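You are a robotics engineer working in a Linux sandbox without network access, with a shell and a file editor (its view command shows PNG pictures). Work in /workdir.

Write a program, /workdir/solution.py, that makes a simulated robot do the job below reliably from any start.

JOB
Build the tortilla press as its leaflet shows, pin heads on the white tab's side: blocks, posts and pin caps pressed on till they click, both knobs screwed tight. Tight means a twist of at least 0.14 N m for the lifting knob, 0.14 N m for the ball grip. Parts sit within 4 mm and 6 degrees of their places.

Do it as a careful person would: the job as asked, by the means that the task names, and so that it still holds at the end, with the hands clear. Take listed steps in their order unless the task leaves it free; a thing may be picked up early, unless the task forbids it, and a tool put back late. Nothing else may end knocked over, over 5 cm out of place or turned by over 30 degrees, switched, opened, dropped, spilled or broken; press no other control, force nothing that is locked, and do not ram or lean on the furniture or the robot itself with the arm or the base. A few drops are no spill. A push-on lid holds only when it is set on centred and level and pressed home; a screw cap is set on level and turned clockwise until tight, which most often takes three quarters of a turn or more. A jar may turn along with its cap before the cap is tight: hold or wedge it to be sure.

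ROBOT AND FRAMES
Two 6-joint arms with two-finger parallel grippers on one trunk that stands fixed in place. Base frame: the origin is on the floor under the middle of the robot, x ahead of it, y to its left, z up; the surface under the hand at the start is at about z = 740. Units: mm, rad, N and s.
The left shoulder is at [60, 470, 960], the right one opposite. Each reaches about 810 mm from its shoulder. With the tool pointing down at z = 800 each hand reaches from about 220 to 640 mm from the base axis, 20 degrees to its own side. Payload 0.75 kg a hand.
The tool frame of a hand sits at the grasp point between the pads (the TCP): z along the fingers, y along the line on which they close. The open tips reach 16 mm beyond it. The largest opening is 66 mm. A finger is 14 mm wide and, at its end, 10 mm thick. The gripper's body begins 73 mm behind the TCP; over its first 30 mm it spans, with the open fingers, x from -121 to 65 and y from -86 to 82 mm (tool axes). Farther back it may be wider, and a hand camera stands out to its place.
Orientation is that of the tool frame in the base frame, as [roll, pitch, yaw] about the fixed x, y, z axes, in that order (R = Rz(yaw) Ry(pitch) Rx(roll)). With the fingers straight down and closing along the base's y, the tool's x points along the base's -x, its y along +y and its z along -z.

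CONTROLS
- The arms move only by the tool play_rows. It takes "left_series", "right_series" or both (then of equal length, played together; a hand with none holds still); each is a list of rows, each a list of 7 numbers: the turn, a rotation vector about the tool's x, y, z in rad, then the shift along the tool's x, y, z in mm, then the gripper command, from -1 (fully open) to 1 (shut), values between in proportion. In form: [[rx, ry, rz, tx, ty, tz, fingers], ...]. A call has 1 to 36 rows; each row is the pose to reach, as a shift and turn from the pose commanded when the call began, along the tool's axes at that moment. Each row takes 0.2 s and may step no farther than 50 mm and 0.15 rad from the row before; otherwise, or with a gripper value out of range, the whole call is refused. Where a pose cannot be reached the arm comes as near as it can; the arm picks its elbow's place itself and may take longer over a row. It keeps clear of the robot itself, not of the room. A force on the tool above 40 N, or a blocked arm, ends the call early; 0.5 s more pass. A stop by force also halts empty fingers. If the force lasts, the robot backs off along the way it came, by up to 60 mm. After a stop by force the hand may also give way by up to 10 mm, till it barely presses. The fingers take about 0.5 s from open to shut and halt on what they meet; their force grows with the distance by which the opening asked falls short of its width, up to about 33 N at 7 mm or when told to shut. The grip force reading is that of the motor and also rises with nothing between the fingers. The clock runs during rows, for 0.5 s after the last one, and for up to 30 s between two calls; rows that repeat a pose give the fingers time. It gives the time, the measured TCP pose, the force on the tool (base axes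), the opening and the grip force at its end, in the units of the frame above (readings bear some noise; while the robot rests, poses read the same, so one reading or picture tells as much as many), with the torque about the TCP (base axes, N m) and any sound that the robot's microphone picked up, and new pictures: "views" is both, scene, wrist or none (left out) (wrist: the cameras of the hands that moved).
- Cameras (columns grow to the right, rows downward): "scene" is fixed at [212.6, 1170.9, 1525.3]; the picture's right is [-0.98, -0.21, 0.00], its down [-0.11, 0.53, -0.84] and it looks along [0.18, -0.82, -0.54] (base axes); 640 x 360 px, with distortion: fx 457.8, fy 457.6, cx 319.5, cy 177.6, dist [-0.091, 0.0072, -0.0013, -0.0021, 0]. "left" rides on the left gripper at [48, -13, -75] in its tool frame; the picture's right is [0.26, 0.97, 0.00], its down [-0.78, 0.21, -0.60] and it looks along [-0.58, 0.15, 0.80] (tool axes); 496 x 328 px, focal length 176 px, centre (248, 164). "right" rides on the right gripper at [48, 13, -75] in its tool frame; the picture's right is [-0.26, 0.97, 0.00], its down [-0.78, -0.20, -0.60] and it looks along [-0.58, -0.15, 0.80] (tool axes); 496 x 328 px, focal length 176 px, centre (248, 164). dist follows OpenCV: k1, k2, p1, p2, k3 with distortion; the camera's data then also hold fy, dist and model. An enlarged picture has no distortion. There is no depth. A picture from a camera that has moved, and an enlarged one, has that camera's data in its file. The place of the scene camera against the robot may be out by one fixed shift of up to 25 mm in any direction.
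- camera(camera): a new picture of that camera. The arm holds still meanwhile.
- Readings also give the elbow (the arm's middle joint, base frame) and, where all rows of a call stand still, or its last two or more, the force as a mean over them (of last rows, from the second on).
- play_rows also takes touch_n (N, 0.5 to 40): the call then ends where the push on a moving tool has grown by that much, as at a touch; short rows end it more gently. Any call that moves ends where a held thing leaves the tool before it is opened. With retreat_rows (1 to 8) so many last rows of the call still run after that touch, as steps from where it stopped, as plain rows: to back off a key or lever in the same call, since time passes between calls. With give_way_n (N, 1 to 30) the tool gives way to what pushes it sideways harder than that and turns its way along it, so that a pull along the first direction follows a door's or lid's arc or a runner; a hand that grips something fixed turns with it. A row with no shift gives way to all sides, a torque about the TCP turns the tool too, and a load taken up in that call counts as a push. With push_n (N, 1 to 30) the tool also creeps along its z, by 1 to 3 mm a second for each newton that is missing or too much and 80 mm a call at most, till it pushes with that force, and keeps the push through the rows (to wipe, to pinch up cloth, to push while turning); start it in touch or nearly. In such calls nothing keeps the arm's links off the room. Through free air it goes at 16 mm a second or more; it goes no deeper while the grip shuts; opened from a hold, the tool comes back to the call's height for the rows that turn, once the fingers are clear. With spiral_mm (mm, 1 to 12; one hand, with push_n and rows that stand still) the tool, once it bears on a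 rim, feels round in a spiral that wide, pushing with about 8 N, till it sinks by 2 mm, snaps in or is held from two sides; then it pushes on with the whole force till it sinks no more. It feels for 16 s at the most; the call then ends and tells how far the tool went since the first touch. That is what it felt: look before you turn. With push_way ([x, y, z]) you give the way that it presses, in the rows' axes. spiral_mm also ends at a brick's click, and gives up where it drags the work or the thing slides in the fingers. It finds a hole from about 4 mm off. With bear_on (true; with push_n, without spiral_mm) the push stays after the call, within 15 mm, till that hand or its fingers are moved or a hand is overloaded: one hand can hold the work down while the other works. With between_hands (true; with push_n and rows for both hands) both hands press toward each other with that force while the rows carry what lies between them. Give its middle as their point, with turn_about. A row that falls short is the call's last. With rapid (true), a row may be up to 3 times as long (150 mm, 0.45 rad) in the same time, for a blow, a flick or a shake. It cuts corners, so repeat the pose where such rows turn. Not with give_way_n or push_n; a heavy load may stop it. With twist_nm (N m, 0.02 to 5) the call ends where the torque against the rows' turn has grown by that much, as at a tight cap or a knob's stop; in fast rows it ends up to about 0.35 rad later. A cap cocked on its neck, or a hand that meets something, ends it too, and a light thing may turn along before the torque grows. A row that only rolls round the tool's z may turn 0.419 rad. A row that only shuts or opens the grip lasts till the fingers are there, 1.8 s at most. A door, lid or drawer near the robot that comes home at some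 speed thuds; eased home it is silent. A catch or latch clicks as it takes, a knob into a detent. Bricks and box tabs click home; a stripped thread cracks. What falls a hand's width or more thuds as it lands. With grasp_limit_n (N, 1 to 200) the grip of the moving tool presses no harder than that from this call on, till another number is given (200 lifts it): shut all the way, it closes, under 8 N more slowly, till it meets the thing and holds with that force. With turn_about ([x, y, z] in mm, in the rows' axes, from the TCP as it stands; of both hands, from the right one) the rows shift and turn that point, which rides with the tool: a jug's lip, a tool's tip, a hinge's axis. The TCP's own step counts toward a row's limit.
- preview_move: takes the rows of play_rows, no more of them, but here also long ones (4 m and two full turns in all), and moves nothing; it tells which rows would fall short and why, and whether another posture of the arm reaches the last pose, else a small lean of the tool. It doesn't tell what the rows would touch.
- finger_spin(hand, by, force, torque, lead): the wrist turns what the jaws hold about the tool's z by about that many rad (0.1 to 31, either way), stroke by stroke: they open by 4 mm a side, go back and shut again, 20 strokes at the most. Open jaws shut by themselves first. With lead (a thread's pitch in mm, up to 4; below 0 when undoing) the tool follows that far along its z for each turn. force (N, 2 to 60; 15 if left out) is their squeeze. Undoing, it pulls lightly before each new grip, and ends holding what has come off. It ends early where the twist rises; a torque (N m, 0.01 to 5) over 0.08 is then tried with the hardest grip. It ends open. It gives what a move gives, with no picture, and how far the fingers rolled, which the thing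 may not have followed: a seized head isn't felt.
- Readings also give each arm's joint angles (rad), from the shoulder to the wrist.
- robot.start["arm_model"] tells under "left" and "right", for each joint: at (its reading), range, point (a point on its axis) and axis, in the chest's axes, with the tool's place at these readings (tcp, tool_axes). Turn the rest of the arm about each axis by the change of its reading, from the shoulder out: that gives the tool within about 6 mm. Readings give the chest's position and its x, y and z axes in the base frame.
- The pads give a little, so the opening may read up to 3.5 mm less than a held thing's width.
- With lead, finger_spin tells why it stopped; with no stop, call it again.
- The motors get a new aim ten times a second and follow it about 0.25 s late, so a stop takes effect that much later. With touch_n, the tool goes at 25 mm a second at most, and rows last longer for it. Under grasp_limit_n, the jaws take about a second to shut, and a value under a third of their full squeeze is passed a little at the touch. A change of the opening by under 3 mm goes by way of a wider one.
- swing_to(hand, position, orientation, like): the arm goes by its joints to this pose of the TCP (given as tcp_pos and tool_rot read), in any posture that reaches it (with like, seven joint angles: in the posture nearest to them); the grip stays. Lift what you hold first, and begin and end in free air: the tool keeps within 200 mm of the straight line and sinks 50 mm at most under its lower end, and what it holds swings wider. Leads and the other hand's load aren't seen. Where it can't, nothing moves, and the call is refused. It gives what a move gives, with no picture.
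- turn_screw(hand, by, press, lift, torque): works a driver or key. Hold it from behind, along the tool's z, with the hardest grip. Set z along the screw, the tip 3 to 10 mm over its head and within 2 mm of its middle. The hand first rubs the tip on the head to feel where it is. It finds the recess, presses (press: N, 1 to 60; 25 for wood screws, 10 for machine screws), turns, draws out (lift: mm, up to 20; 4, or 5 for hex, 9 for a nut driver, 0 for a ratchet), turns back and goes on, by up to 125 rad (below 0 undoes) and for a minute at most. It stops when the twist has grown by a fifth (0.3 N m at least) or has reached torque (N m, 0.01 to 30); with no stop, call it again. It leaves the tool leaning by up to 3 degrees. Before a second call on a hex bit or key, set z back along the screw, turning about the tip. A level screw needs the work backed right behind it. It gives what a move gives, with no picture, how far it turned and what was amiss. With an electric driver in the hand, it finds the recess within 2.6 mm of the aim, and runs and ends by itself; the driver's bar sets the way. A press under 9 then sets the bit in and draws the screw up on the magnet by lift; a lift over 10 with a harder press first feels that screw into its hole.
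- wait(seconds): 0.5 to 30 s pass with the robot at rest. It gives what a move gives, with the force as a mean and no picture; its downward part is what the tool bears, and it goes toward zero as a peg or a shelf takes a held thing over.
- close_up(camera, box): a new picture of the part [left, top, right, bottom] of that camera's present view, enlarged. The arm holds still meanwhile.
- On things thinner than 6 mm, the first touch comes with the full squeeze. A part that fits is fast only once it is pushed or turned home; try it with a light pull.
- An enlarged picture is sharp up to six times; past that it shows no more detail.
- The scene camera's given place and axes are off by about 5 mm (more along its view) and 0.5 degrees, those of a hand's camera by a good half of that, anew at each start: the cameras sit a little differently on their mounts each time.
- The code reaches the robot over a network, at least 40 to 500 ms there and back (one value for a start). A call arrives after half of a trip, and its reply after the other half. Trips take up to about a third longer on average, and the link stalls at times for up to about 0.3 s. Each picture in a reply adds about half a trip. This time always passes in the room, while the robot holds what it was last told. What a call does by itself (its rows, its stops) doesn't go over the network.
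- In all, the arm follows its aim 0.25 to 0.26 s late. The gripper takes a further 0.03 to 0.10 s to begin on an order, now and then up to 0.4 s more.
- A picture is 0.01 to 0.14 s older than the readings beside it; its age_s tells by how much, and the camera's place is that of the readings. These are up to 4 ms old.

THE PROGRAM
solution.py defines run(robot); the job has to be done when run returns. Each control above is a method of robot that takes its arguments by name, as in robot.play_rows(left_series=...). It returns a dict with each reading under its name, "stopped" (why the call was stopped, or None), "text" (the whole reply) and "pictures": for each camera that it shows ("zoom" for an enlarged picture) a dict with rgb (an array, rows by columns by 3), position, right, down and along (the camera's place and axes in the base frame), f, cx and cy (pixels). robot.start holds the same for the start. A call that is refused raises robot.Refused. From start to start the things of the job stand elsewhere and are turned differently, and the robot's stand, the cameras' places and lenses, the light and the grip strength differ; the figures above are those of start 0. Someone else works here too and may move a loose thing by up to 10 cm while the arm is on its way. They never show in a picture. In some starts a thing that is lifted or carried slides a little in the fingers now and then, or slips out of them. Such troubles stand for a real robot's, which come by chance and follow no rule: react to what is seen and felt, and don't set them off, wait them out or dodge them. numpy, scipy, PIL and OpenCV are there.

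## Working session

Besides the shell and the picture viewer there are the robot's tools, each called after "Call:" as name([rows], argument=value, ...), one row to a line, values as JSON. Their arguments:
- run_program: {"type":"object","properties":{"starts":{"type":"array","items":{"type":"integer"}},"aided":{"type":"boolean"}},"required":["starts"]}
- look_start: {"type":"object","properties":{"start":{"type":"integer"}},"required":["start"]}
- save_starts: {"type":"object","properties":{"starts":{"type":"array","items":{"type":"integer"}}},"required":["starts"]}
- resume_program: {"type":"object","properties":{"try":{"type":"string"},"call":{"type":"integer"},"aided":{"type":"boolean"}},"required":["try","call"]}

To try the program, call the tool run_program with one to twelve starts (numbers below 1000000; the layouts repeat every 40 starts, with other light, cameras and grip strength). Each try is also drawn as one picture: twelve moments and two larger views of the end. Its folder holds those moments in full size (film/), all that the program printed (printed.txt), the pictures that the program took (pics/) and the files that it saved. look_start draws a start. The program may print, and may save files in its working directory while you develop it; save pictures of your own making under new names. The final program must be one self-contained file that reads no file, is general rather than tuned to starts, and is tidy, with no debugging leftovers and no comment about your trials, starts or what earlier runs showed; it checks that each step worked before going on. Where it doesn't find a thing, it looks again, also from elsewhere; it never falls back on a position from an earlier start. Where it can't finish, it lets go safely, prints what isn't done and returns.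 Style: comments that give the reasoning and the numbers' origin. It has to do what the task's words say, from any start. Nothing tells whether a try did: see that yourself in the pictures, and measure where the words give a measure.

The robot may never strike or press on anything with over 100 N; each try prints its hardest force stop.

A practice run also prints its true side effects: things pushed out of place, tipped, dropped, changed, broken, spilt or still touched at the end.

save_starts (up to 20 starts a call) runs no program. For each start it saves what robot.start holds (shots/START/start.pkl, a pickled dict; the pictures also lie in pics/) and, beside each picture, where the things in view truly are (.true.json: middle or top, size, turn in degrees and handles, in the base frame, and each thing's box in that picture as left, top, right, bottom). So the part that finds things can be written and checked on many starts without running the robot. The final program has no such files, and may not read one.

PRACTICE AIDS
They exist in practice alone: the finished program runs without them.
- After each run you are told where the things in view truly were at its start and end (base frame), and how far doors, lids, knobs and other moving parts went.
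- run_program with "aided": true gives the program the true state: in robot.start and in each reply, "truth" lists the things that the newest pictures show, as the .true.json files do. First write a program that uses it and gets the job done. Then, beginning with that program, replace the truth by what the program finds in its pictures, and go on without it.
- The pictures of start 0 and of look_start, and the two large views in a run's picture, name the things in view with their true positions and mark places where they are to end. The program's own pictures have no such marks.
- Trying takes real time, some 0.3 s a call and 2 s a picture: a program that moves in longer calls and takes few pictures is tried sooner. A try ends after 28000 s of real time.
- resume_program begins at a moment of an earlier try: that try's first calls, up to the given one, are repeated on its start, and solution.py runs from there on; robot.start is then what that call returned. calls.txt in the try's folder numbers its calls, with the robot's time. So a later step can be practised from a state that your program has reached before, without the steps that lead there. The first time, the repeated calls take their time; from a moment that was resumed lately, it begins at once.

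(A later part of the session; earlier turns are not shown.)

View /workdir/v/a.png

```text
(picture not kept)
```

```bash
cd /workdir; cat src/e_arm.py
```

```text
# ----------------------------------------------------------------------------------------------
# The arms
# ----------------------------------------------------------------------------------------------
# Lengths from the robot's arm model: shoulder to elbow, elbow to wrist, wrist to TCP.
UPPER_ARM, FOREARM, WRIST = np.array([59.55, 0.0, 300.0]), 300.0, 199.8
JOINTS = [0, 1, 3, 4, 5, 6]          # the readings' third angle is always 0
# Measured in free motion: how far each joint gives way (rad for each N m).
GIVE = np.array([14, 8, 7, 17, 17, 65]) / 1000
OPEN, EMPTY = 66.0, 2.5              # the thinnest thing to hold, a pin's shank, reads 4.5 mm or more
# The robot's own stand reaches this far ahead and this high (probed with preview_move, plus 12 mm).
STAND = (180.0, 858.0)
HAND_CORNERS = np.vstack([piece.corners for piece in HAND_BODY])


class Trouble(Exception):
    """A step didn't work out; it may be tried again. lost is a thing that has to be looked for."""

    def __init__(self, what, lost=None):
        super().__init__(what)
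        self.lost = lost


def about_y(angle):
    c, s = np.cos(angle), np.sin(angle)
    return np.array([[c, 0, s], [0, 1, 0], [-s, 0, c]])


def about_z(angle):
    c, s = np.cos(angle), np.sin(angle)
    return np.array([[c, -s, 0], [s, c, 0], [0, 0, 1]])


class Posture:
    def __init__(self, arm, q):
        waist = about_z(-arm.sign * q[0])
        self.upper = waist @ about_y(q[1])
        self.fore = waist @ about_y(q[1] + q[2])
        rolled = self.fore @ about_z(-arm.sign * q[3])
        R = rolled @ about_y(q[4]) @ about_z(-arm.sign * q[5])
        self.elbow = arm.shoulder + self.upper @ UPPER_ARM
        self.wrist = self.elbow + FOREARM * self.fore[:, 2]
        self.tool = frame(R, self.wrist + WRIST * R[:, 2])
        self.axes = np.array([-arm.sign * Z, waist[:, 1], waist[:, 1], -arm.sign * self.fore[:, 2],
                              rolled[:, 1], -arm.sign * R[:, 2]])
        self.pivots = np.array([arm.shoulder] * 2 + [self.elbow] + [self.wrist] * 3)

    def rates(self, point):
        """The shift of a point on the hand, and the hand's turn, for a turn of each joint."""
        return np.vstack([np.cross(self.axes, point - self.pivots).T, self.axes.T])

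    def torques(self, point, force, torque=(0, 0, 0)):
        return self.rates(point).T @ np.r_[np.asarray(force) / 1000, torque]

    def sag(self):
        """How far each command must lie from its joint to bear the arm's weight (fitted to the
        readings in many postures)."""
        links = np.array([self.upper[:, 2], self.fore[:, 2], self.tool[:3, 2]])
        weights = [[0, 0, 0], [15.5, 12, 3.8], [0, 9.5, 2.4], [0, 0, 7], [0, 0, 6], [0, 0, 0]]
        return np.sum(self.axes @ np.cross(links, Z).T * weights, 1) / 1000

    def friction(self):
        """How far each joint trails its command as it moves; the shoulder does so more under load."""
        return np.array([3, 7.7 + 340 * abs(self.sag()[1]), 7.5, 3, 3.5, 3]) / 1000


class Arm:
    """Joint angles here are always those that the motors read; poses are the true ones, as far
    as the pictures have told the difference."""

    def __init__(self, link, belief, corner, side, start):
        self.link, self.corner, self.side, self.sign = link, corner, side, 1 if side == "left" else -1
        self.shoulder = np.round(start["chest position"]) + (60, 470 * self.sign, 0)
        self.q, self.opening = None, OPEN
        # The part in the fingers, the same if the arm bears it, how it was taken, what it rode on
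        # before, and the seat that it is bound for.
        self.held = self.load = self.hold = self.taken_from = self.fitting = None
        self.zero = Offset(belief, np.zeros(6), np.diag(np.array([1, 1, 1, 2.5, 2.5, 2.5]) * DEG) ** 2)
        self.flex = Offset(belief, [0, -0.42, -0.44, 0, 0, 0], np.diag([0, 0.25, 0.27, 0.6, 0.5, 0]) ** 2)
        self.drift = Offset(belief, np.zeros(6), spread_of(0.8, 0.25))
        self.read(start)
        self.lens = Picture(start["pictures"][side])
        self.tint = np.zeros(2)
        self.read_mount = inv(Posture(self, self.q).tool) @ self.lens.read
        self.mount = Offset(belief, self.read_mount, spread_of(2.5, 0.3))
        self.command, self.ways, self.trims = self.felt_command, np.ones(6, int), np.zeros((2, 6))
        self.rests, self.setbacks = 1, []

    # Where the arm is
    def angles(self, tool):
        """The joint angles that give a pose (or each of an array of them), with the elbow up and the
        wrist bent down. Out of reach, the elbow's angle says so by being straight."""
        x, y, z = np.moveaxis(tool[..., :3, 3] - WRIST * tool[..., :3, 2] - self.shoulder, -1, 0)
        upper, out = np.linalg.norm(UPPER_ARM), np.hypot(x, y)
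        bend = np.arccos(np.clip((out ** 2 + z ** 2 - upper ** 2 - FOREARM ** 2) / (2 * upper * FOREARM), -1, 1))
        lean = np.arctan2(out, z) - np.arctan2(FOREARM * np.sin(bend), upper + FOREARM * np.cos(bend))
        crank, heading = np.arctan2(UPPER_ARM[0], UPPER_ARM[2]), np.arctan2(y, x)
        c, s, cos, sin = np.cos(heading), np.sin(heading), np.cos(lean + bend), np.sin(lean + bend)
        fore = np.stack([c * cos, s * cos, -sin, -s, c, 0 * c, c * sin, s * sin, cos], -1)
        R = fore.reshape(x.shape + (3, 3)) @ tool[..., :3, :3]
        return np.stack([-self.sign * heading, lean - crank, bend + crank,
                         -self.sign * np.arctan2(R[..., 1, 2], R[..., 0, 2]), np.arccos(np.clip(R[..., 2, 2], -1, 1)),
                         -self.sign * np.arctan2(R[..., 2, 1], -R[..., 2, 0])], -1)

    def sag(self, q, force=(0, 0, 0)):
        """As Posture.sag, with the load's weight and a force that the TCP exerts."""
        posture, weight = Posture(self, q), WEIGHTS.get(self.load.kind, 0) if self.load else 0
        return posture.sag() + GIVE * posture.torques(posture.tool[:3, 3], force + weight * Z)

    def true_posture(self, q):
        return Posture(self, q + self.zero.value + self.flex.value * self.sag(q))

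    def pose_at(self, q):
        return nudged(self.true_posture(q).tool, self.drift.value)

    def solve(self, tool):
        q = self.angles(tool @ inv(nudged(np.eye(4), self.drift.value))) - self.zero.value
        return q - self.flex.value * self.sag(q)

    def effort(self, tool):
        """How awkward a pose is: 0 is easy, infinite is out of reach. Near a straight elbow or wrist
        the joints must go far for a small step of the hand, and friction spoils the aim. The other
        limits lie just inside the joints' ranges. Where things went wrong more than once, it counts too."""
        _, lean, elbow, twist, bend, roll = np.moveaxis(self.angles(tool) - self.zero.value, -1, 0)
        room = np.stack([1.19 - lean, elbow - 0.42, 1.9 - abs(twist), bend - 0.2, 2.1 - bend, 2.95 - abs(roll)], -1)
        cost = np.clip(1 - room / [0.08, 0.55, 1.0, 0.4, 0.2, 0.3], 0, 1) ** 2 @ [1, 3, 1, 1, 1, 1]
        alike = sum(np.exp(-(((tool - pose)[..., :3, :] / (0.4, 0.4, 0.4, 70)) ** 2).sum((-1, -2))) for pose in self.setbacks)
        cost += 2.5 * np.maximum(alike - 1, 0)
        x, z = (tool[..., k, :3] @ HAND_CORNERS.T + tool[..., k, 3:] for k in (0, 2))
        free = (tool[..., 0, 3] > 205) & ((x > STAND[0]) | (z > STAND[1])).all(-1)
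        return np.where(free & self.has_room(tool) & (room.min(-1) > 0), cost, np.inf)[()]

    def has_room(self, tool, slack=0.0):
        """Whether the hand's body keeps clear of the leaflet and of the next kit on the table. The
        leaflet stands behind all parts, over 400 mm from the table's edge, and leans back by 27
        degrees. The next kit begins 780 mm from the table's end and is up to 80 mm high."""
        x, y, z = (tool[..., k, :3] @ HAND_CORNERS.T + tool[..., k, 3:] for k in range(3))
        leaflet = np.maximum(tool[..., 0, 3:], self.corner[0] + 375) + 30 + 0.45 * (z - TABLE)
        return ((x < leaflet + slack) & ((y < self.corner[1] + 790) | (z > TABLE + 88 - slack))).all(-1)

    def raised(self, pose, height):
        """A pose lifted to a height, and drawn in if that is out of reach."""
        if height > pose[2, 3]:
            pose = moved(pose, (height - pose[2, 3]) * Z)
            for _ in range(12):
                if self.angles(pose)[2] < 0.45:
                    pose = moved(pose, 8 * unit((self.shoulder - pose[:3, 3]) * [1, 1, 0]))
        return pose

    @property
    def pose(self):
        return self.pose_at(self.q)

    @property
    def eye(self):
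        return self.pose @ self.mount.value

    def known(self):
        posture = self.true_posture(self.q)
        rates = np.kron(np.eye(2), posture.tool[:3, :3].T) @ posture.rates(posture.tool[:3, 3])
        return self.pose, rates @ self.zero.rates + rates * self.sag(self.q) @ self.flex.rates + self.drift.rates

    def known_eye(self):
        return self.mount.upon(*self.known())

    def read(self, reply):
        def value(name):
            return reply[f"{self.side}_{name}"]

        roll, pitch, yaw = value("tool_rot")
        tool = frame(rot(yaw * Z) @ rot(pitch * Y) @ rot(roll * X), value("tcp_pos"))
        self.arrive(self.angles(tool))
        self.gap = value("finger_gap")
        self.force = np.array(reply.get(f"{self.side}_mean force", value("wrist_force")), float)
        self.twist = -float(np.dot(value("torque"), tool[:3, 2]))
        # The forces are reckoned from the motors, so they tell how far off the command lies.
        posture = Posture(self, self.q)
        self.strain = GIVE * posture.torques(posture.wrist, self.force, value("torque"))
        self.felt_command = Posture(self, self.q + posture.sag() - self.strain).tool

    def arrive(self, q):
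        """The error that the joints' zeros and flex don't explain changes over about 150 mm."""
        if self.q is not None:
            way = difference(Posture(self, self.q).tool, Posture(self, q).tool)
            keep = np.exp(-(np.linalg.norm(way[:3]) + 150 * np.linalg.norm(way[3:])) / 150)
            self.drift.value *= keep
            self.drift.loosen((1 - keep ** 2) * spread_of(0.8, 0.25), keep)
        self.q = q

    # Moving
    def lead(self, q, force=(0, 0, 0)):
        """The joints' commands that bring them to these angles, with a force at the TCP. Each is
        led by its friction in the way that it is going, and by what has been learnt about that way."""
        return q + self.sag(q, force) + (2 * self.ways - 1) * Posture(self, q).friction() + self.trims[self.ways, range(6)]

    def commands(self, path, forces=itertools.repeat((0, 0, 0))):
        poses, before = [], self.q
        for q, force in zip(path, forces):
            self.ways, before = np.where(np.abs(q - before) > 0.0004, q > before, self.ways), q
            poses.append(Posture(self, self.lead(q, force)).tool)
        return poses

    def rows(self, poses):
        """The poses, with more put in wherever a step is longer than a row may be."""
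        steps, before = [], self.command
        for pose in poses:
            way = own_difference(before, pose)
            limit = 0.41 if np.abs(way[:5]).max() < 1e-6 else 0.145
            count = int(max(np.linalg.norm(way[:3]) / 48, np.linalg.norm(way[3:]) / limit)) + 1
            steps += [between(before, pose, (k + 1) / count) for k in range(count)]
            before = pose
        return steps

    def series(self, poses):
        ways = [own_difference(self.command, pose) for pose in poses]
        return [[*map(float, way[3:]), *map(float, way[:3]), float(1 - 2 * self.opening / OPEN)] for way in ways]

    def play(self, poses, **options):
        """Goes through commanded poses."""
        while poses:
            poses = self.rows(poses)
            now, poses = poses[:36], poses[36:]
            self.link.play({self: now}, **options)

    def follow(self, path):
        self.play(self.commands(path))

    def take_stock(self):
        """Rows count from the pose last commanded, which the robot doesn't tell. The forces show it
        within 2 mm at each rest, so it is the mean of those, begun anew after a stop."""
        self.rests += 1
        self.command = between(self.command, self.felt_command, max(1 / self.rests, 0.15))

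    def line(self, goal, speed=150.0, ease=True, start=None):
        """Joint angles for a straight way to a pose, slow at its end; speed in mm a second."""
        start = self.pose if start is None else start
        way = difference(start, goal)
        length = max(np.linalg.norm(way[:3]), 200 * np.linalg.norm(way[3:]), 1e-6)
        left, step = [0.0], 1.5 if ease else speed / 5
        while left[-1] + step < length:
            left.append(left[-1] + step)
            step = min(2 * step, speed / 5)
        return [self.solve(between(goal, start, rest / length)) for rest in left[::-1]]

    def miss(self, goal, point):
        """How far a point of the hand (in its own axes) is from where the goal has it, and the turn."""
        return difference(self.pose @ shift(*point), goal @ shift(*point))

    def close_in(self, goal, way, within, point=(0, 0, 0), tries=8):
        """Brings a point of the hand within so many mm of a goal, from which it will go on along a way.
        The joints stick and slip by 2 to 4 mrad, so small corrections fail. But a slow run-up
        from the same side ends in much the same place each time, and that can be trimmed."""
        q = self.solve(goal)
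        back = self.solve(moved(goal, -3 * way)) - q
        self.ways = np.where(np.abs(back) > 0.0005, back < 0, self.ways)
        back -= (2 * self.ways - 1) * (2 * Posture(self, q).friction() + 0.009)
        trims, before = self.trims.copy(), np.inf
        for count in range(tries):
            aim = self.lead(q)
            self.play([Posture(self, aim + share * back).tool for share in (0.6, 1, 0.7, 0.4, 0.2, 0.1, 0, 0)])
            miss = self.miss(goal, point)
            along, far = miss[:3] @ way, np.linalg.norm(miss[:3])
            # Friction alone shows as up to 20 N, and a miss that is its doing shrinks when it is trimmed.
            if np.linalg.norm(self.force) > 27 or count > 1 and far > max(5, 0.8 * before):
                self.trims = trims
                raise Trouble("something is in the hand's way")
            self.learn(q, 0.35 if count else 0.7)
            before = far
            if max(np.linalg.norm(miss[:3] - along * way), abs(along) / 2.5, 40 * np.linalg.norm(miss[3:])) < within:
                return

    def learn(self, q, share):
        """The joints should have come to these angles. Most of the miss holds for either way."""
        step = share * np.clip(q - self.q, -0.02, 0.02)
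        self.trims += 0.75 * step
        self.trims[self.ways, range(6)] += 0.25 * step

    def glide(self, goal, speed=60.0):
        """Straight on to a pose. Joints that have hardly any way to go are left as they stick."""
        path = self.line(goal, speed)
        way = path[-1] - self.solve(frame(goal[:3, :3], self.pose[:3, 3]))
        way = np.where(np.abs(path[-1] - self.q) > 0.02, path[-1] - self.q, way)
        self.ways = np.where(np.abs(way) > 0.008, way > 0, self.ways)
        self.play([Posture(self, self.lead(q)).tool for q in path + path[-1:]])

    def creep(self, goal, way, point=(0, 0, 0)):
        """Inches along a way to a goal that is a few mm off. The aim begins short of it, and moves on
        till the readings show that a point of the hand is there."""
        step = self.solve(moved(goal, 3 * way)) - self.q
        self.ways = np.where(np.abs(step) > 0.002, step > 0, self.ways)
        for ahead in np.arange(-1.2, 3, 0.8):
            if self.miss(goal, point)[:3] @ way < 0.6:
                return
            path = self.line(moved(goal, ahead * way), 15)
            self.play([Posture(self, self.lead(q)).tool for q in path + path[-1:]])

    def leaning(self, goal, force, yielding=False):
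        """Commands that lean on what holds the hand at a goal. They are worked out joint by joint,
        so that the force has no part that would shove the work sideways. A yielding hand only
        stands against the force: it is not helped over its own friction, and goes by the force read."""
        q, now = self.solve(goal), self.angles(self.command)
        aim = q + self.sag(q, force) + now - self.angles(self.felt_command) if yielding else self.lead(q, force)
        return [Posture(self, q).tool for q in np.linspace(now, aim, 6)[[1, 2, 3, 4, 5, 5, 5]]]

    def set_fingers(self, opening, rows=2, **options):
        self.opening = float(np.clip(opening, 0, OPEN))
        self.play([self.command] * rows, **options)

    # Looking
    def shoot(self, points=None, margin=0.0, finest=0.2):
        """A picture of these points of the room with a margin round them, or of the whole view.
        It is not enlarged beyond finest mm to a pixel."""
        size = np.array([self.lens.width, self.lens.height], float)
        middle, share = size / 2, 1.0
        if points is not None:
            seen = apply(inv(self.eye), points)
            pixels, depth = self.lens.project(seen), np.maximum(seen[:, 2:], 30)
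            room = 1.2 * margin * self.lens.f / depth
            low, high = np.clip((pixels - room).min(0), 0, size), np.clip((pixels + room).max(0), 0, size)
            share = np.clip(max(*(high - low) / size, finest * self.lens.f / np.median(depth)), 1 / 6, 1)
            middle = np.clip((low + high) / 2, share * size / 2, size - share * size / 2)
        return self.enlarge(middle - share * size / 2, share)

    def enlarge(self, corner, share):
        size = np.array([self.lens.width, self.lens.height], float)
        corners = np.r_[corner, corner + share * size].clip(0, np.r_[size, size])
        reply = self.link.call("close_up", camera=self.side, box=[float(v) for v in corners])
        picture = Picture(reply["pictures"]["zoom"], self.tint)
        self.arrive(self.angles(picture.read @ inv(self.read_mount)))
        return picture


class Link:
    """Calls the robot and hands the readings to both arms. It also keeps count of the sounds:
    a part snaps as it clicks home, and pops if it comes loose again."""

    def __init__(self, robot):
        self.robot, self.arms, self.reply = robot, [], robot.start
        # All snaps; snaps less pops, and the most that this has come to; whether a thread has cracked.
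        self.snaps, self.clicks, self.most, self.cracked = 0, 0, 0, False

    def call(self, control, **arguments):
        try:
            self.reply = getattr(self.robot, control)(**arguments)
        except self.robot.Refused as refusal:
            raise Trouble(f"the robot refused: {refusal}") from None
        sounds = " ".join(line for line in self.reply["text"].splitlines() if line.startswith("heard"))
        for sound in re.findall("snap|pop", sounds):
            self.snaps += sound == "snap"
            self.clicks += 1 if sound == "snap" else -1
            self.most = max(self.most, self.clicks)
        self.cracked |= "crack" in sounds
        if "clock" in self.reply:
            for arm in self.arms:
                arm.read(self.reply)
        return self.reply

    def play(self, moves, **options):
        """One call of rows, for one arm or both."""
        series = {f"{arm.side}_series": arm.series(poses) for arm, poses in moves.items()}
        stopped = self.call("play_rows", **series, **options)["stopped"]
        for arm, poses in moves.items():
            # After a stop the robot holds the arm where it is, so the command lies above it by the sag.
            arm.command = Posture(arm, arm.q + Posture(arm, arm.q).sag()).tool if stopped else poses[-1]
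            arm.rests *= not stopped
        for arm in self.arms:
            if arm.held and arm.gap < EMPTY:
                part = arm.held
                part.ride_on(None if arm.load else arm.taken_from)
                arm.held = arm.load = None
                raise Trouble(f"the {part.kind} slipped out of the fingers", lost=part)
        if stopped:
            raise Trouble(f"the arm was stopped: {stopped}")
```

```bash
cd /workdir; grep -c 'out of reach' runs/03[5-9]_*/trace.txt | grep -v ':0'; grep -h 'out of reach' runs/03[6-9]_*/trace.txt | grep -v start92 | cut -c1-260 | head -8;  grep -l 'out of reach' runs/0[12]*/trace.txt | head -20; grep -n -i 'out of reach' -B3 -A3 runs/039_start92/calls.txt | cut -c1-300 | head -30; grep -n 'out of reach\|def play_rows\|def call' dev/harness.py dev/mock.py
```

```text
runs/039_start92/trace.txt:36
 842 1329.1    > play_rows {} right hand out of reach, approached as far as the arm can: row 3 (row 3: the arm would meet the other arm; short by 4.0 mm and 0.0 rad)
 843 1330.0    > play_rows {} right hand out of reach, approached as far as the arm can: row 1 (row 1: the arm would meet the other arm; short by 9.0 mm and 0.017 rad)
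 844 1330.8    > play_rows {} right hand out of reach, approached as far as the arm can: row 1 (row 1: the arm would meet the other arm; short by 12.0 mm and 0.017 rad)
 847 1335.3   > play_rows {} right hand out of reach, approached as far as the arm can: row 2 (row 2: the arm would meet the robot's body; short by 4.0 mm and 0.0 rad)
 848 1336.1   > play_rows {} right hand out of reach, approached as far as the arm can: row 1 (row 1: the arm would meet the robot's body; short by 25.0 mm and 0.035 rad)
 850 1339.3       > play_rows {} right hand out of reach, approached as far as the arm can: row 1 (row 1: the arm would meet the robot's body; short by 8.0 mm and 0.0 rad)
 856 1346.2      > play_rows {} right hand out of reach, approached as far as the arm can: row 1 (row 1: the arm would meet the robot's body; short by 45.0 mm and 0.087 rad)
 858 1347.2     > play_rows {} right hand out of reach, approached as far as the arm can: row 1 (row 1: the arm would meet the robot's body; short by 17.0 mm and 0.122 rad)
runs/026_start3/trace.txt
dev/harness.py:26:        def call(**k):
dev/mock.py:10:    def play_rows(s,**k):
```

```bash
cd /workdir; cat src/g_plan.py
```

```text
# ----------------------------------------------------------------------------------------------
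# Ways to hold the parts, and the choice among them
# ----------------------------------------------------------------------------------------------
PINCH = 10.0     # the pads take a part about this far along the fingers from the TCP
RELAY = 1.5      # what a stop on the way costs, in the measure of Arm.effort


class Grip:
    """The tool's pose in a part's frame. The fingers close along one of the part's axes. They come
    down along another, leaning by some degrees, till their lowest corner is level with a point."""

    def __init__(self, point, closing, up, lean, width, room=12.0, cost=0.0):
        R = np.array([np.cross(closing, -up), closing, -up]).T @ rot(-lean * DEG * Y)
        corner = (16 - PINCH) * np.cos(lean * DEG) + 7 * abs(np.sin(lean * DEG))
        self.pose = frame(R, point + corner * up - PINCH * R[:, 2])
        self.width, self.opening, self.cost = width, min(width + room, OPEN), cost
        self.up, self.square = up, self

    def slanted(self, degrees):
        """The same grip with the hand leaning sideways, for a part that is out of reach otherwise.
        The part tips as the pads shut, and ends in the square grip."""
        grip = copy.copy(self)
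        along = unit(np.cross(self.pose[:3, 1], self.up))
        pinch = apply(self.pose, PINCH * Z)
        lift = (self.opening / 2 + 10) * abs(np.sin(degrees * DEG)) - 1.5
        grip.pose = shift(*(pinch + lift * self.up)) @ turn(degrees * DEG * along) @ shift(*-pinch) @ self.pose
        grip.cost = self.cost + (degrees / 10) ** 2
        return grip


def grips_of(kind):
    """The grips with which a part can be fitted."""
    ways = {"block": [(8 * Z, Y, Z, 16), (8 * Z, X, Z, 40)],
            "post": [(32 * Z, Y, Z, 16), (48 * Z, Y, Z, 16, 12, 0.2), (32 * Z, X, Z, 40)],
            "disc": [((0, -89, 6.5), Y, Z, 15), ((0, -89, 5), X, Z, 22, 12, 1.0)],
            "plate": [((-4, 0, 23), Y, Z, 30)],
            "lever": [((30, 0, 4), Y, Z, 20), ((-10, 0, 4), Y, Z, 20, 12, 0.5), ((-50, 0, 4), Y, Z, 20, 12, 2.0)],
            "long pin": [((0, 6, -8), X, -Y, 17, 8)],
            "short pin": [((0, 6, -8), X, -Y, 17, 8)],
            "cap": [((0, 3, 11), X, -Y, 16, 8)],
            "knob": [(7 * Z, Y, Z, 24.5)],
            "ball": [(16 * Z, Y, Z, 30)]}[kind]
    sides = (1,) if kind in ("block", "post", "knob", "ball") else (1, -1)
    grips = [Grip(point, side * closing, up, lean, *more) for point, closing, up, *more in ways for side in sides
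             for lean in (0, 12, 24, 34, 42, -12, -24, -34)]
    # The camera looks towards the tool's -x, where it should see the end that has to go in.
    ahead, cost = {"plate": (-X, 1.0), "lever": (X, 1.0), "long pin": (Z, 6.0), "short pin": (Z, 6.0)}.get(kind, (X, 0))
    for grip in grips:
        grip.cost += cost * (grip.pose[:3, 0] @ ahead > 0)
    return grips


def spare_grips(kind):
    """Grips that only move a part on the table: on a pin's shank, on the lever's ends, and from all
    round on what may have fallen over. Over a table the hand can lean by 50 degrees to the camera's
    side and by 40 to the other, which is just a quarter turn. The fingertips stay 3 mm inside the
    part's faces, so that it can be set down on any of them."""
    if kind in ("lever", *PIN_LENGTH):
        ways = [(x * X + 4 * Z, Y, Z, 20) for x in (70, -75)] if kind == "lever" else [((0, 3.5, 27), X, -Y, 8)]
        return [Grip(point, side * closing, up, lean, width, cost=3.0) for point, closing, up, width in ways
                for side in (1, -1) for lean in (0, 24, 42, -24)]
    middle, halves = {"block": (13 * Z, (20, 8, 13)), "post": (38 * Z, (20, 8, 27)), "knob": (10 * Z, (12.25, 12.25, 10)),
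                      "ball": (BALL * Z, (15, 15, 15)), "cap": (7.5 * Z, (8, 8, 7.5))}.get(kind, (None, None))
    grips = []
    for closing in () if middle is None else (X,) if kind in ROUND else (X, Y):
        for quarter, lean in itertools.product(range(4), (0, 20, 40, -20, -40)):
            grip = Grip(middle, closing, rot(quarter * np.pi / 2 * closing) @ Z, lean, 2 * closing @ halves, cost=1.0)
            across, _, along = np.abs(grip.pose[:3, :3].T)
            over = (16 - PINCH) * along + 7 * across - np.array(halves) + 3
            # A round part has to be taken across its middle all the same.
            back = np.clip((over / np.maximum(along, 0.3))[along > 0.3].max(), 0, 3 if kind in ROUND else 12)
            grip.pose[:3, 3] = middle - (PINCH + back) * grip.pose[:3, 2]
            grips.append(grip)
    return grips


def prods_at(point, up, out, face):
    """Poses of the shut fingers that bear on a face, given by points, and reach down to a point of it."""
    backs, prods = np.arange(-8, 30, 0.5), []
    for yaw, lean in itertools.product(range(0, 360, 30), (0, 14, 28, 42, -14, -28)):
        prod = Grip(point, rot(yaw * DEG * up) @ X, up, lean, 0, 0)
        points = apply(inv(prod.pose), face - backs[:, None, None] * out)
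        inside = np.any([(piece.distance(points) < 0).any(1) for piece in hand(0).pieces], 0)
        if inside.any() and backs[inside].max() < 14:
            prod.pose = moved(prod.pose, backs[inside].max() * out)
            prods.append(prod)
    return prods


def prods_of(kind):
    """The prods on a pin's head, on the top of a block or post, and on the base's two end faces."""
    def grid(x, y, z):
        return np.array(list(itertools.product(x, y, z)))

    if kind in PIN_LENGTH:
        return prods_at(np.array([0, 5, -HEAD]), -Y, -Z, np.vstack([ring(8, 16), ring(4, 8)]) - HEAD * Z)
    if kind == "base":
        return [prod for end in (-1, 1) for y in (-58, -45, 0, 45, 58)
                for prod in prods_at(np.array([115 * end, y, 6]), Z, end * X, grid([115 * end], range(-75, 76, 3), range(2, 21, 3)))]
    top = SHAPES[kind].pieces[0].high[2]
    return prods_at(top * Z, Z, Z, grid(np.linspace(-12, 12, 9), np.linspace(-7, 7, 5), [top]))


GRIPS = {kind: grips_of(kind) for kind in SHAPES if kind not in ("base", "rest")}
# Far out, the hand has to slant, and the rest's bar leaves no room for that beside a cap. So it is taken by its ends.
END_GRIPS = [Grip((0, 3.5, 7.5), side * Z, -Y, lean, 15, 8, 4.0) for side in (1, -1) for lean in (0, 24, 42, -24, -34)]
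ALL_GRIPS = {kind: grips + spare_grips(kind) + END_GRIPS * (kind == "cap") for kind, grips in GRIPS.items()}
PRODS = {kind: prods_of(kind) for kind in ("base", "block", "post", *PIN_LENGTH)}
# Points on the underside of the hand, no more than 45 mm apart.
UNDERSIDE = np.array([(x, y, z) for xs, ys, z in (((-35, 0, 35), (-86, -43, 0, 43, 86), -73), ((68,), (-28, 0, 28), -68),
                                                  ((-78, -121), (-26, 0, 26), -92), ((-22, 22), (-40, 0, 40), -40),
                                                  ((-121, 38), (0,), -152)) for x in xs for y in ys], float)


def awkward(arm, tools):
    """A leaning tool sees and presses less well, and a slanting grip rolls the part as it shuts."""
    cost = arm.effort(tools) + 2 * (1 + tools[..., 2, 2]) + 6 * tools[..., 2, 1] ** 2
    return np.where((tools[..., 2, 2] < -0.6) & (abs(tools[..., 2, 1]) < 0.6), cost, np.inf)


def lies_well(kind, pose):
    return abs(pose[2, 2] - LAYS[kind][0][2, 2]) < 0.3


def turned_on(kind, lay):
    """The likenesses of a part on the table. A round one that lies is only taken from above."""
    poses = likenesses(kind, lay)
    return poses[[0, 12]] if kind in ROUND and abs(lay[2, 2]) < 0.9 else poses


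class Hold:
    """One hand on a part that stands in some pose."""

    def __init__(self, cost=np.inf, arm=None, grip=None, pose=None):
        self.cost, self.arm, self.grip, self.pose = cost, arm, grip, pose


def cheapest(holds):
    return min(holds, key=lambda hold: hold.cost, default=Hold())


def best_route(first, costs, last, relay):
    """The cheapest way from a part's place to its goal with up to three stops, as (way to hold it,
    spot) for each setting down and each taking up. first, costs and last tell what each way to hold
    it costs at its place, at each spot and at the goal."""
    to_go, onward, route = [last], [], []
    for _ in range(3):
        onward.append((costs + to_go[-1][:, None]).min(0) + relay)
        to_go.append(np.minimum(last, (costs + onward[-1]).min(1)))
    way = np.argmin(first + to_go[3])
    for stops in (3, 2, 1) if np.isfinite(first[way] + to_go[3][way]) else ():
        if to_go[stops][way] < last[way]:
            spot = np.argmin(costs[way] + onward[stops - 1])
            taker = np.argmin(costs[:, spot] + to_go[stops - 1])
            route, way = route + [(way, spot), (taker, spot)], taker
    return route


class Planner:
    def __init__(self, world):
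        self.world = world

    def hold(self, arm, part, grip, poses, opening, more=(), before=40 * Z, above=25 * Z):
        """Of some poses of a part, the one in which an arm holds it best by a grip. The hand must
        also reach a place before it, from which it comes, and have room at a place above it."""
        obstacles, best = self.world.obstacles(skip=[part]) + list(more), Hold()
        costs = awkward(arm, np.array([np.eye(4), shift(*before)])[:, None] @ poses @ grip.pose).max(0) + grip.cost / 2
        for k in np.argsort(costs):
            if costs[k] >= best.cost:
                break
            tools = [moved(poses[k] @ grip.pose, lift) for lift in (0 * Z, above)]
            room = min(nearest(palm(round(opening)), tool, obstacles, 14) for tool in tools)
            cost = costs[k] + ((14 - room) / 6) ** 2
            if room < 4 or cost >= best.cost:
                continue
            room = min(nearest(hand(round(opening)), tool, obstacles, 5) for tool in tools)
            sight = apply(tools[1], arm.mount.value[:3, 3]), apply(poses[k], part.shape.middle)
            hidden = any(shape.hides(apply(inv(pose), sight[1:]), apply(inv(pose), sight[0]))[0] for shape, pose in obstacles)
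            # A fingertip that may graze something is a last resort.
            cost += (5 - room) / 8 + 3 * max(1 - room, 0) + hidden
            if room > -1 and cost < best.cost:
                best = Hold(cost, arm, grip, poses[k])
        return best

    def prod(self, part, pose, arms, more=()):
        """The best way to push on a part with the shut fingers."""
        best, before = Hold(), 30 * Z - 12 * (pose[:3, 2] if part.kind in PIN_LENGTH else -Z)
        ways = [(awkward(arm, pose @ prod.pose), arm, prod) for arm in arms for prod in PRODS[part.kind]]
        for cost, arm, prod in sorted(ways, key=lambda way: way[0]):
            if cost < best.cost:
                best = cheapest([best, self.hold(arm, part, prod, pose[None], 0, more, before, before)])
        if best.arm is None:
            raise Trouble(f"no hand can push the {part.kind}")
        return best

    def takes(self, part):
        poses, grips = likenesses(part.kind, part.pose), ALL_GRIPS[part.kind]

        def holds(grips):
            """Turned about the cap's axis, a grip on its ends would take the rest's bar too."""
            return [self.hold(arm, part, grip, poses[:1 if grip.square in END_GRIPS else None], grip.opening)
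                    for arm in self.world.arms for grip in grips]

        takes = holds(grips)
        if cheapest(takes).cost > 1.5:
            takes += holds([grip.slanted(degrees) for grip in grips if part.holder is None or grip in END_GRIPS
                            for degrees in (12, -12, 22, -22)])
        return [take for take in takes if take.arm]

    def puts(self, part, goal, before):
        # What is to be screwed on must lie along the wrist's axis.
        goals, grips = likenesses(part.kind, goal), GRIPS[part.kind][:1 if part.kind in ("knob", "ball") else None]
        puts = [self.hold(arm, part, grip, goals, grip.width + 6, before=before) for arm in self.world.arms for grip in grips]
        return [put for put in puts if put.arm]

    def plan(self, part, puts, relay):
        """What it costs to bring a part to its goal, how to take it up, how to put it down, and
        whether that is at the goal. Where no hand does well at both ends, it is put down on the way,
        where the other hand or another grip gets it; relay is what that costs."""
        takes, ways = self.takes(part), list(itertools.product(self.world.arms, ALL_GRIPS[part.kind]))
        takes = [cheapest(take for take in takes if (take.arm, take.grip.square) == way) for way in ways]
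        puts = [cheapest(put for put in puts if (put.arm, put.grip) == way) for way in ways]
        first, last = np.array([take.cost for take in takes]), 2 * np.array([put.cost for put in puts])
        best = np.argmin(first + last)
        for margin in (20, 8) if first[best] + last[best] > first.min() + last.min() + relay else ():
            lays = LAYS[part.kind][:1 if lies_well(part.kind, part.pose) else None]
            spots, costs = self.spots(part, lays, [(arm, grip.pose, grip.opening) for arm, grip in ways], margin)
            costs, checked = costs + [[grip.cost / 2] for _, grip in ways], {}
            # These costs are rough. The best route is checked, till it holds no great surprise.
            for count in range(300):
                route = best_route(first, costs, last, relay)
                for way, k in set(route) - set(checked):
                    checked[way, k] = self.stop(part, spots[k], *ways[way])
                worse = [stop for stop in route if checked[stop].cost > costs[stop] + 1 + count / 20]
                for way, k in worse:
                    costs[way, k] = checked[way, k].cost
                    costs[way] += 0.03
                if route and not worse:
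                    cost = first[route[0][0]] + sum(costs[stop] + relay / 2 for stop in route) + last[route[-1][0]]
                    return cost, takes[route[0][0]], checked[route[0]], False
                if not route:
                    break
            if np.isfinite(first[best] + last[best]):
                break
        return first[best] + last[best], takes[best], puts[best], True

    def stop(self, part, poses, arm, grip):
        """A hold at a place on the table. The hand should stay 12 mm from all else there."""
        hold = self.hold(arm, part, grip, poses, grip.opening)
        if hold.arm:
            room = gap_between(hand(round(grip.opening)), hold.pose @ grip.pose, self.world.obstacles(skip=[part]), 12)
            hold.cost += ((12 - room) / 4) ** 2 if room > 5 else np.inf
        return hold

    def aside(self, arm, shun):
        """A place for a load, held as it is now; near the hand, but not near some points. If it has
        slid up between the fingers, it is let go up to 10 mm above the table."""
        part, obstacles = arm.load, self.world.obstacles(skip=[arm.load])
        pose, opening = likenesses(part.kind, part.pose)[0], round(min(arm.gap + 12, OPEN))
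        tool, lays = inv(pose) @ arm.pose, []
< truncated lines 261-263 >
..., np.clip(TABLE + 2 - lowest, 0, 10) * Z))
        for margin in (20, 8):
            spots, (costs,) = self.spots(part, lays, [(arm, tool, opening)], margin)
            places, tipped = np.array([poses[0, :3, 3] for poses in spots]), [not lies_well(part.kind, poses[0]) for poses in spots]
            costs += np.linalg.norm(places - part.middle, axis=1) / 250 + 2 * np.array(tipped)
            costs += sum(3 * (np.linalg.norm(places - point, axis=1) < reach + part.shape.reach) for point, reach in shun)
            for k in np.argsort(costs)[:min(300, np.isfinite(costs).sum())]:
                spot = spots[k][np.argmin(awkward(arm, spots[k] @ tool))]
                if gap_between(hand(opening), spot @ tool, obstacles, margin / 2) >= margin / 2:
                    return spot @ inv(pose) @ part.pose
        raise Trouble(f"there is no room to put the {part.kind} down")

    def stroke(self, part):
        """The hold for screwing a knob, and how far the wrist can roll to either side from it. The
        fingers, 4 mm open, keep as far from the rest of the press as leaves a useful stroke. The wrist's
        axis is up to 2 mm off the stud's, so a long stroke on the ball would lever the posts off."""
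        grip, obstacles, best = GRIPS[part.kind][0], self.world.obstacles(skip=[part]), (Hold(), 0.0)
        step, poses = np.pi / 12, likenesses(part.kind, part.pose)
        rooms = np.array([nearest(hand(round(grip.width + 9)), moved(pose @ grip.pose, -6 * Z), obstacles, 9) for pose in poses])
        for arm in self.world.arms:
            costs, rolls = awkward(arm, poses @ grip.pose), arm.angles(poses @ grip.pose)[:, 5]
            for k, half in itertools.product(range(24), range(1, 3 if part.kind == "ball" else 7)):
                span = np.arange(k - half, k + half + 1) % 24
                cost = costs[span].mean() + 4 / half + ((9 - rooms[span].min()) / 4) ** 2
                if rooms[span].min() > 1.5 and np.ptp(rolls[span]) < 4 and cost < best[0].cost:
                    best = (Hold(cost, arm, grip, poses[k]), half * step)
        if best[0].arm is None:
            raise Trouble(f"there is no room to turn the {part.kind}")
        return best

    def spots(self, part, lays, ways, margin=20):
        """Free places on the table for a part, each as the poses in which it looks the same there,
        and what each way to hold it (arm, tool in the part's frame, opening) costs at each."""
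        tops, wide = self.world.tops([part], margin), self.world.tops([part], 20)
        places = np.array([(*self.world.corner + (x, y), 0) for x in range(35, 380, 25) for y in range(35, 750, 25)])
        spots, costs = [], []
        for lay in lays:
            stands = part.kind in ROUND and abs(lay[2, 2]) > 0.9
            turns = [turn(yaw * DEG * Z) @ lay for yaw in range(0, 1 if stands else 360, 18)]
            poses = np.array([moved(pose, place) for pose in turns
                              for place in places[(tops(apply(pose, part.shape.skin[::3]) + places[:, None]) <= TABLE).all(1)]])
            poses = poses.reshape(-1, 1, 4, 4) @ inv(lay) @ turned_on(part.kind, lay)
            spots += list(poses)
            # What is dropped near an edge may fall off the table.
            risk = np.clip(1 - (poses[:, 0, :2] @ np.r_[part.shape.middle, 1] - self.world.corner).min(1) / 120, 0, 1) ** 2
            costs.append([risk + self.costs_at(arm, poses @ tool, opening, tops, wide).min(1) for arm, tool, opening in ways])
        return spots, np.hstack(costs)

    def costs_at(self, arm, tools, opening, tops, wide):
        costs = np.full(tools.shape[:2], np.inf)
        near = tools[..., 2, 2] < -0.6
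        costs[near] = awkward(arm, tools[near])
        near = costs < 3
        points = np.vstack([UNDERSIDE, [(0, side * (opening / 2 + 8), 16) for side in (1, -1)]])
        points = np.swapaxes(tools[near][:, :3, :3] @ points.T + tools[near][:, :3, 3:], 1, 2)
        body = (points[:, :-2, 2] - wide(points[:, :-2], edges=False)).min(1)
        tips = (points[:, -2:, 2] - tops(points[:, -2:], edges=False)).min(1)
        costs[near] += np.where((body > 5) & (tips > 1), np.clip(1 - body / 30, 0, 1), np.inf)
        return np.where(near, costs, np.inf)

    def end_prods(self, base):
        """For each arm, the prods on its end of the base that keep 7 mm from all else."""
        others = self.world.obstacles(skip=[base]) + [(Shape(base.shape.pieces[1:]), base.pose)]

        def clear(tool, end):
            return apply(tool, HAND_CORNERS)[:, 2].min() > 8 and all(
                gap_between(hand(0), base.pose @ moved(tool, before), others, 7) >= 7 for before in (0 * X, (12 * end, 0, 30)))

        ends = [arm.sign * np.sign(base.pose[1, 0]) for arm in self.world.arms]
        return [[prod for prod in PRODS["base"] if end * prod.pose[0, 3] > 0 and clear(prod.pose, end)] for end in ends]

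    def squeeze(self, ends, way):
        """The best pair of such prods for taking the press through some poses. They should face each
        other: on a slant, the fingers slip along the faces and into the posts."""
        rest, options = [(thing.shape, thing.pose) for thing in self.world.things if thing.root.kind == "rest"], []
        for arm, prods in zip(self.world.arms, ends):
            holds = [Hold(awkward(arm, way @ prod.pose).max(), arm, prod, way[0]) for prod in prods]
            holds = (hold for hold in sorted(holds, key=lambda hold: hold.cost) if np.isfinite(hold.cost)
                     and all(gap_between(hand(0), tool, rest, 8) >= 8 for tool in way[::-2] @ hold.grip.pose))
            options.append(list(itertools.islice(holds, 12)))
        pairs = [(a.cost + b.cost + ((a.grip.pose - b.grip.pose)[1, 3] / 42) ** 2, (a, b)) for a, b in itertools.product(*options)]
        return next(((cost, (a, b)) for cost, (a, b) in sorted(pairs, key=lambda pair: pair[0])
                     if gap_between(hand(0), a.grip.pose, [(hand(0), b.grip.pose)], 20) >= 20), (np.inf, None))

    def legs(self, ends, way):
        """If no pair of prods lasts all the way, the hands take hold anew in the middle."""
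        for parts in ([way], np.split(way, 2)):
            costs, prods = zip(*(self.squeeze(ends, part) for part in parts))
            if np.isfinite(sum(costs)):
                break
        return sum(costs) + 6 * (len(parts) - 1), list(zip(prods, parts))

    def slide(self, base, tasks):
        """Where the press has to stand for the first of some tasks, and if it may be for the others
        too: the legs that take it there, each as a pair of prods and its poses on the way, and the parts
        that it would hem in. None if it stands well."""
        # A later task costs no more than another slide would.
        world, start, limits = self.world, base.pose, (np.inf, 11.0, 11.0)

        def worst(task, poses, errors):
            """The press ends within about 9 mm and 3 degrees of where it is meant to."""
            corners = errors * np.array([(9, 9, 3), (-9, 9, -3), (9, -9, -3), (-9, -9, 3)])
            return np.max([task.costs(poses @ off) for off in slid(np.eye(4), corners)], 0)

        staying = [worst(task, start, 0.3) for task in tasks]
        if max(staying) < 3 and self.plan(tasks[0].part, tasks[0].puts(start), RELAY)[0] < 10:
            return None
        steps = np.array(list(itertools.product(range(-120, 61, 10), range(-280, 121, 20), range(-60, 61, 10))))
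        steps = np.vstack([(0, 0, 0), steps[np.isfinite(tasks[0].costs(slid(start, steps)))]])
        poses, ends = slid(start, steps), self.end_prods(base)
        working = sum(np.minimum(np.r_[stay, worst(task, poses[1:], 1)], limit) for task, stay, limit in zip(tasks, staying, limits))
        holding = sum(np.min([awkward(arm, poses @ prod.pose) for prod in prods] + [np.full(len(poses), np.inf)], 0)
                      for arm, prods in zip(world.arms, ends))
        sliding = 3 + np.hypot(*steps.T[:2]) / 250 + np.abs(steps[:, 2]) / 40
        sliding[0] = holding[0] = 0
        # It goes straight, or sideways last, or sideways first. It should stay 12 mm from the rest and
        # 20 mm from the table's edges; loose parts can be moved out of the way.
        shares, ways = np.linspace(0, 1, 13)[:, None], {}
        turns = [np.vstack([shares * first, first + shares * (1 - first)]) for first in np.array([(0.5,) * 3, (1, 0, 1), (0, 1, 0)])]
        rest = world.distances(world.all("rest"))
        loose = [world.distances([thing]) for thing in world.things if not thing.holder and thing.kind in GRIPS]
        for k in 1 + np.flatnonzero(np.isfinite(working + holding)[1:]):
            options = slid(start, steps[k] * np.array(turns))
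            rim = np.swapaxes(options[..., :2, :] @ PRESS_RIM.T, -1, -2)
            edges = np.minimum(rim - world.corner, world.corner + (395, 775) - rim)[..., :-3, :].min((1, 2, 3))
            costs = (np.clip(12 - rest(rim).min((1, 2)), 0, None) / 5) ** 2 + (np.clip(20 - edges, 0, None) / 5) ** 2
            costs += 2 * RELAY * sum(part(rim).min((1, 2)) < 15 for part in loose) + np.array([0, 0.2, 0.2])
            ways[k], sliding[k] = options[np.argmin(costs)], sliding[k] + costs.min()
        # What it takes to fetch the parts is worked out for few places, and taken to hold round each.
        best, guesses = (np.inf, None), working + sliding + holding / 2
        for tried in range(40):
            k = np.argmin(guesses)
            if guesses[k] >= min(best[0] - tried / 3, 50):
                break
            cost, legs = self.legs(ends, ways[k]) if k else (0, None)
            cost, hemmed_in = cost / 2 + sliding[k], []
            for task, limit in zip(tasks, limits) if np.isfinite(cost) else ():
                with base.supposed_at(poses[k]):
                    puts = task.puts(poses[k])
                    left = self.plan(task.part, puts, RELAY)[0]
                # Fetched before the slide and put aside, the part costs about three stops more.
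                cleared = self.plan(task.part, puts, RELAY)[0] + 3 * RELAY if k and left > 4 * RELAY else np.inf
                cost += min(left, cleared, limit)
                if cleared < left:
                    hemmed_in.append(task.part)
            if cost < best[0]:
                best = (cost, legs and (legs, hemmed_in))
            guesses += np.clip(cost - guesses[k], 0, 8) * np.exp(-(((steps - steps[k]) / (50, 50, 30)) ** 2).sum(1))
            guesses[k] = np.inf
        if np.isinf(best[0]):
            raise Trouble("there is no room to slide the press to where the hands can work on it")
        return best[1]


def slid(pose, steps):
    """A level pose after each of some steps: x, y and a turn in degrees."""
    poses, yaw = np.tile(pose, steps.shape[:-1] + (1, 1)), yaw_of(pose) + steps[..., 2] * DEG
    poses[..., 0, 0], poses[..., 0, 1], poses[..., 1, 0], poses[..., 1, 1] = np.cos(yaw), -np.sin(yaw), np.sin(yaw), np.cos(yaw)
    poses[..., :2, 3] += steps[..., :2]
    return poses


# Points round the base's board, and last on the tab, which may hang over the table's edge.
PRESS_RIM = np.array([(x, y, 0, 1) for x in np.linspace(-115, 115, 13) for y in np.linspace(-75, 75, 9)
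                      if abs(x) == 115 or abs(y) == 75] + [(x, -97, 0, 1) for x in (-11, 0, 11)])


def seated(thing):
    """A part's pose on the press once plate and lever lie straight."""
    if thing.kind in HINGED:
        return HINGED[thing.kind].seat
    return seated(thing.holder) @ thing.place.value if thing.holder else np.eye(4)


class Capping:
    """A pin slides freely in its holes, so one hand has to back its head while the other presses
    the cap on. These are the pairs of poses, on the press, in which the two hands keep clear of
    the press and of each other."""

    def __init__(self, planner, pin, cap):
        self.planner, self.part = planner, cap
        press = [(thing.shape, seated(thing)) for thing in planner.world.things if thing.root is pin.root and thing is not pin]

        def clear(tool, opening, room):
            return (gap_between(hand(opening), tool, press, room) >= room and gap_between(palm(opening), tool, press, 6) >= 6
                    and apply(tool, HAND_CORNERS)[:, 2].min() > 5)

        self.holds = [(grip, seat) for seat in likenesses("cap", CAP_SEATS[pin.kind])[[0, 1, -1]] for grip in GRIPS["cap"]
                      if clear(seat @ grip.pose, 21, 1.5)]
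        stops = [PIN_SEATS[pin.kind] @ prod.pose for prod in PRODS[pin.kind]]
        self.stops = np.array([tool for tool in stops if clear(tool, 0, 3)])
        self.apart = np.array([[all(gap_between(hand(0), moved(stop, before), [(hand(21), seat @ grip.pose)], 9) >= 9
                                    for before in (0 * Z, (0, -12, 30))) for stop in self.stops] for grip, seat in self.holds])

    def ways(self, poses):
        """For poses of the press: each arm, grip and seat for the cap, with its costs. Both hands
        come from above and from the pin's ends."""
        def costs(arm, tool, out):
            return np.maximum(awkward(arm, poses @ tool), awkward(arm, poses @ moved(tool, (0, out, 30))))

        for arm in self.planner.world.arms:
            backing = np.array([costs(self.planner.world.other(arm), stop, -12) for stop in self.stops])
            for (grip, seat), apart in zip(self.holds, self.apart):
                yield arm, grip, seat, 2 * costs(arm, seat @ grip.pose, 17) + backing[apart].min(0, initial=np.inf)

    def costs(self, poses):
        return np.min([costs for *_, costs in self.ways(poses)], 0)

    def puts(self, pose):
        return [Hold(cost / 2, arm, grip, pose @ seat) for arm, grip, seat, cost in self.ways(pose)
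                if np.isfinite(cost) and self.planner.hold(arm, self.part, grip, (pose @ seat)[None], 21).arm]


class Placing:
    """The same for a part that takes one hand, a pin or the ball grip. It comes to its seat on the
    press from a place before it. A pin has a long way to go, so its costs count double."""

    def __init__(self, planner, part, seat, before):
        self.planner, self.part, self.seat, self.before = planner, part, seat, before
        seats, grips = likenesses(part.kind, seat), GRIPS[part.kind]
        if part.kind in PIN_LENGTH:
            self.tools, self.weight = seats[0] @ [grip.pose for grip in grips if not grip.cost], 2
        else:
            self.tools, self.weight = seats[::3] @ grips[0].pose, 1

    def costs(self, poses):
        ends = [poses[..., None, :, :] @ shift(*place) @ self.tools for place in (0 * X, self.before)]
        return 2 * self.weight * np.min([np.maximum(*(awkward(arm, tools) for tools in ends)).min(-1)
                                         for arm in self.planner.world.arms], 0)

    def puts(self, pose):
        puts = self.planner.puts(self.part, pose @ self.seat, pose[:3, :3] @ self.before)
        return [Hold(self.weight * put.cost, put.arm, put.grip, put.pose) for put in puts]
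```

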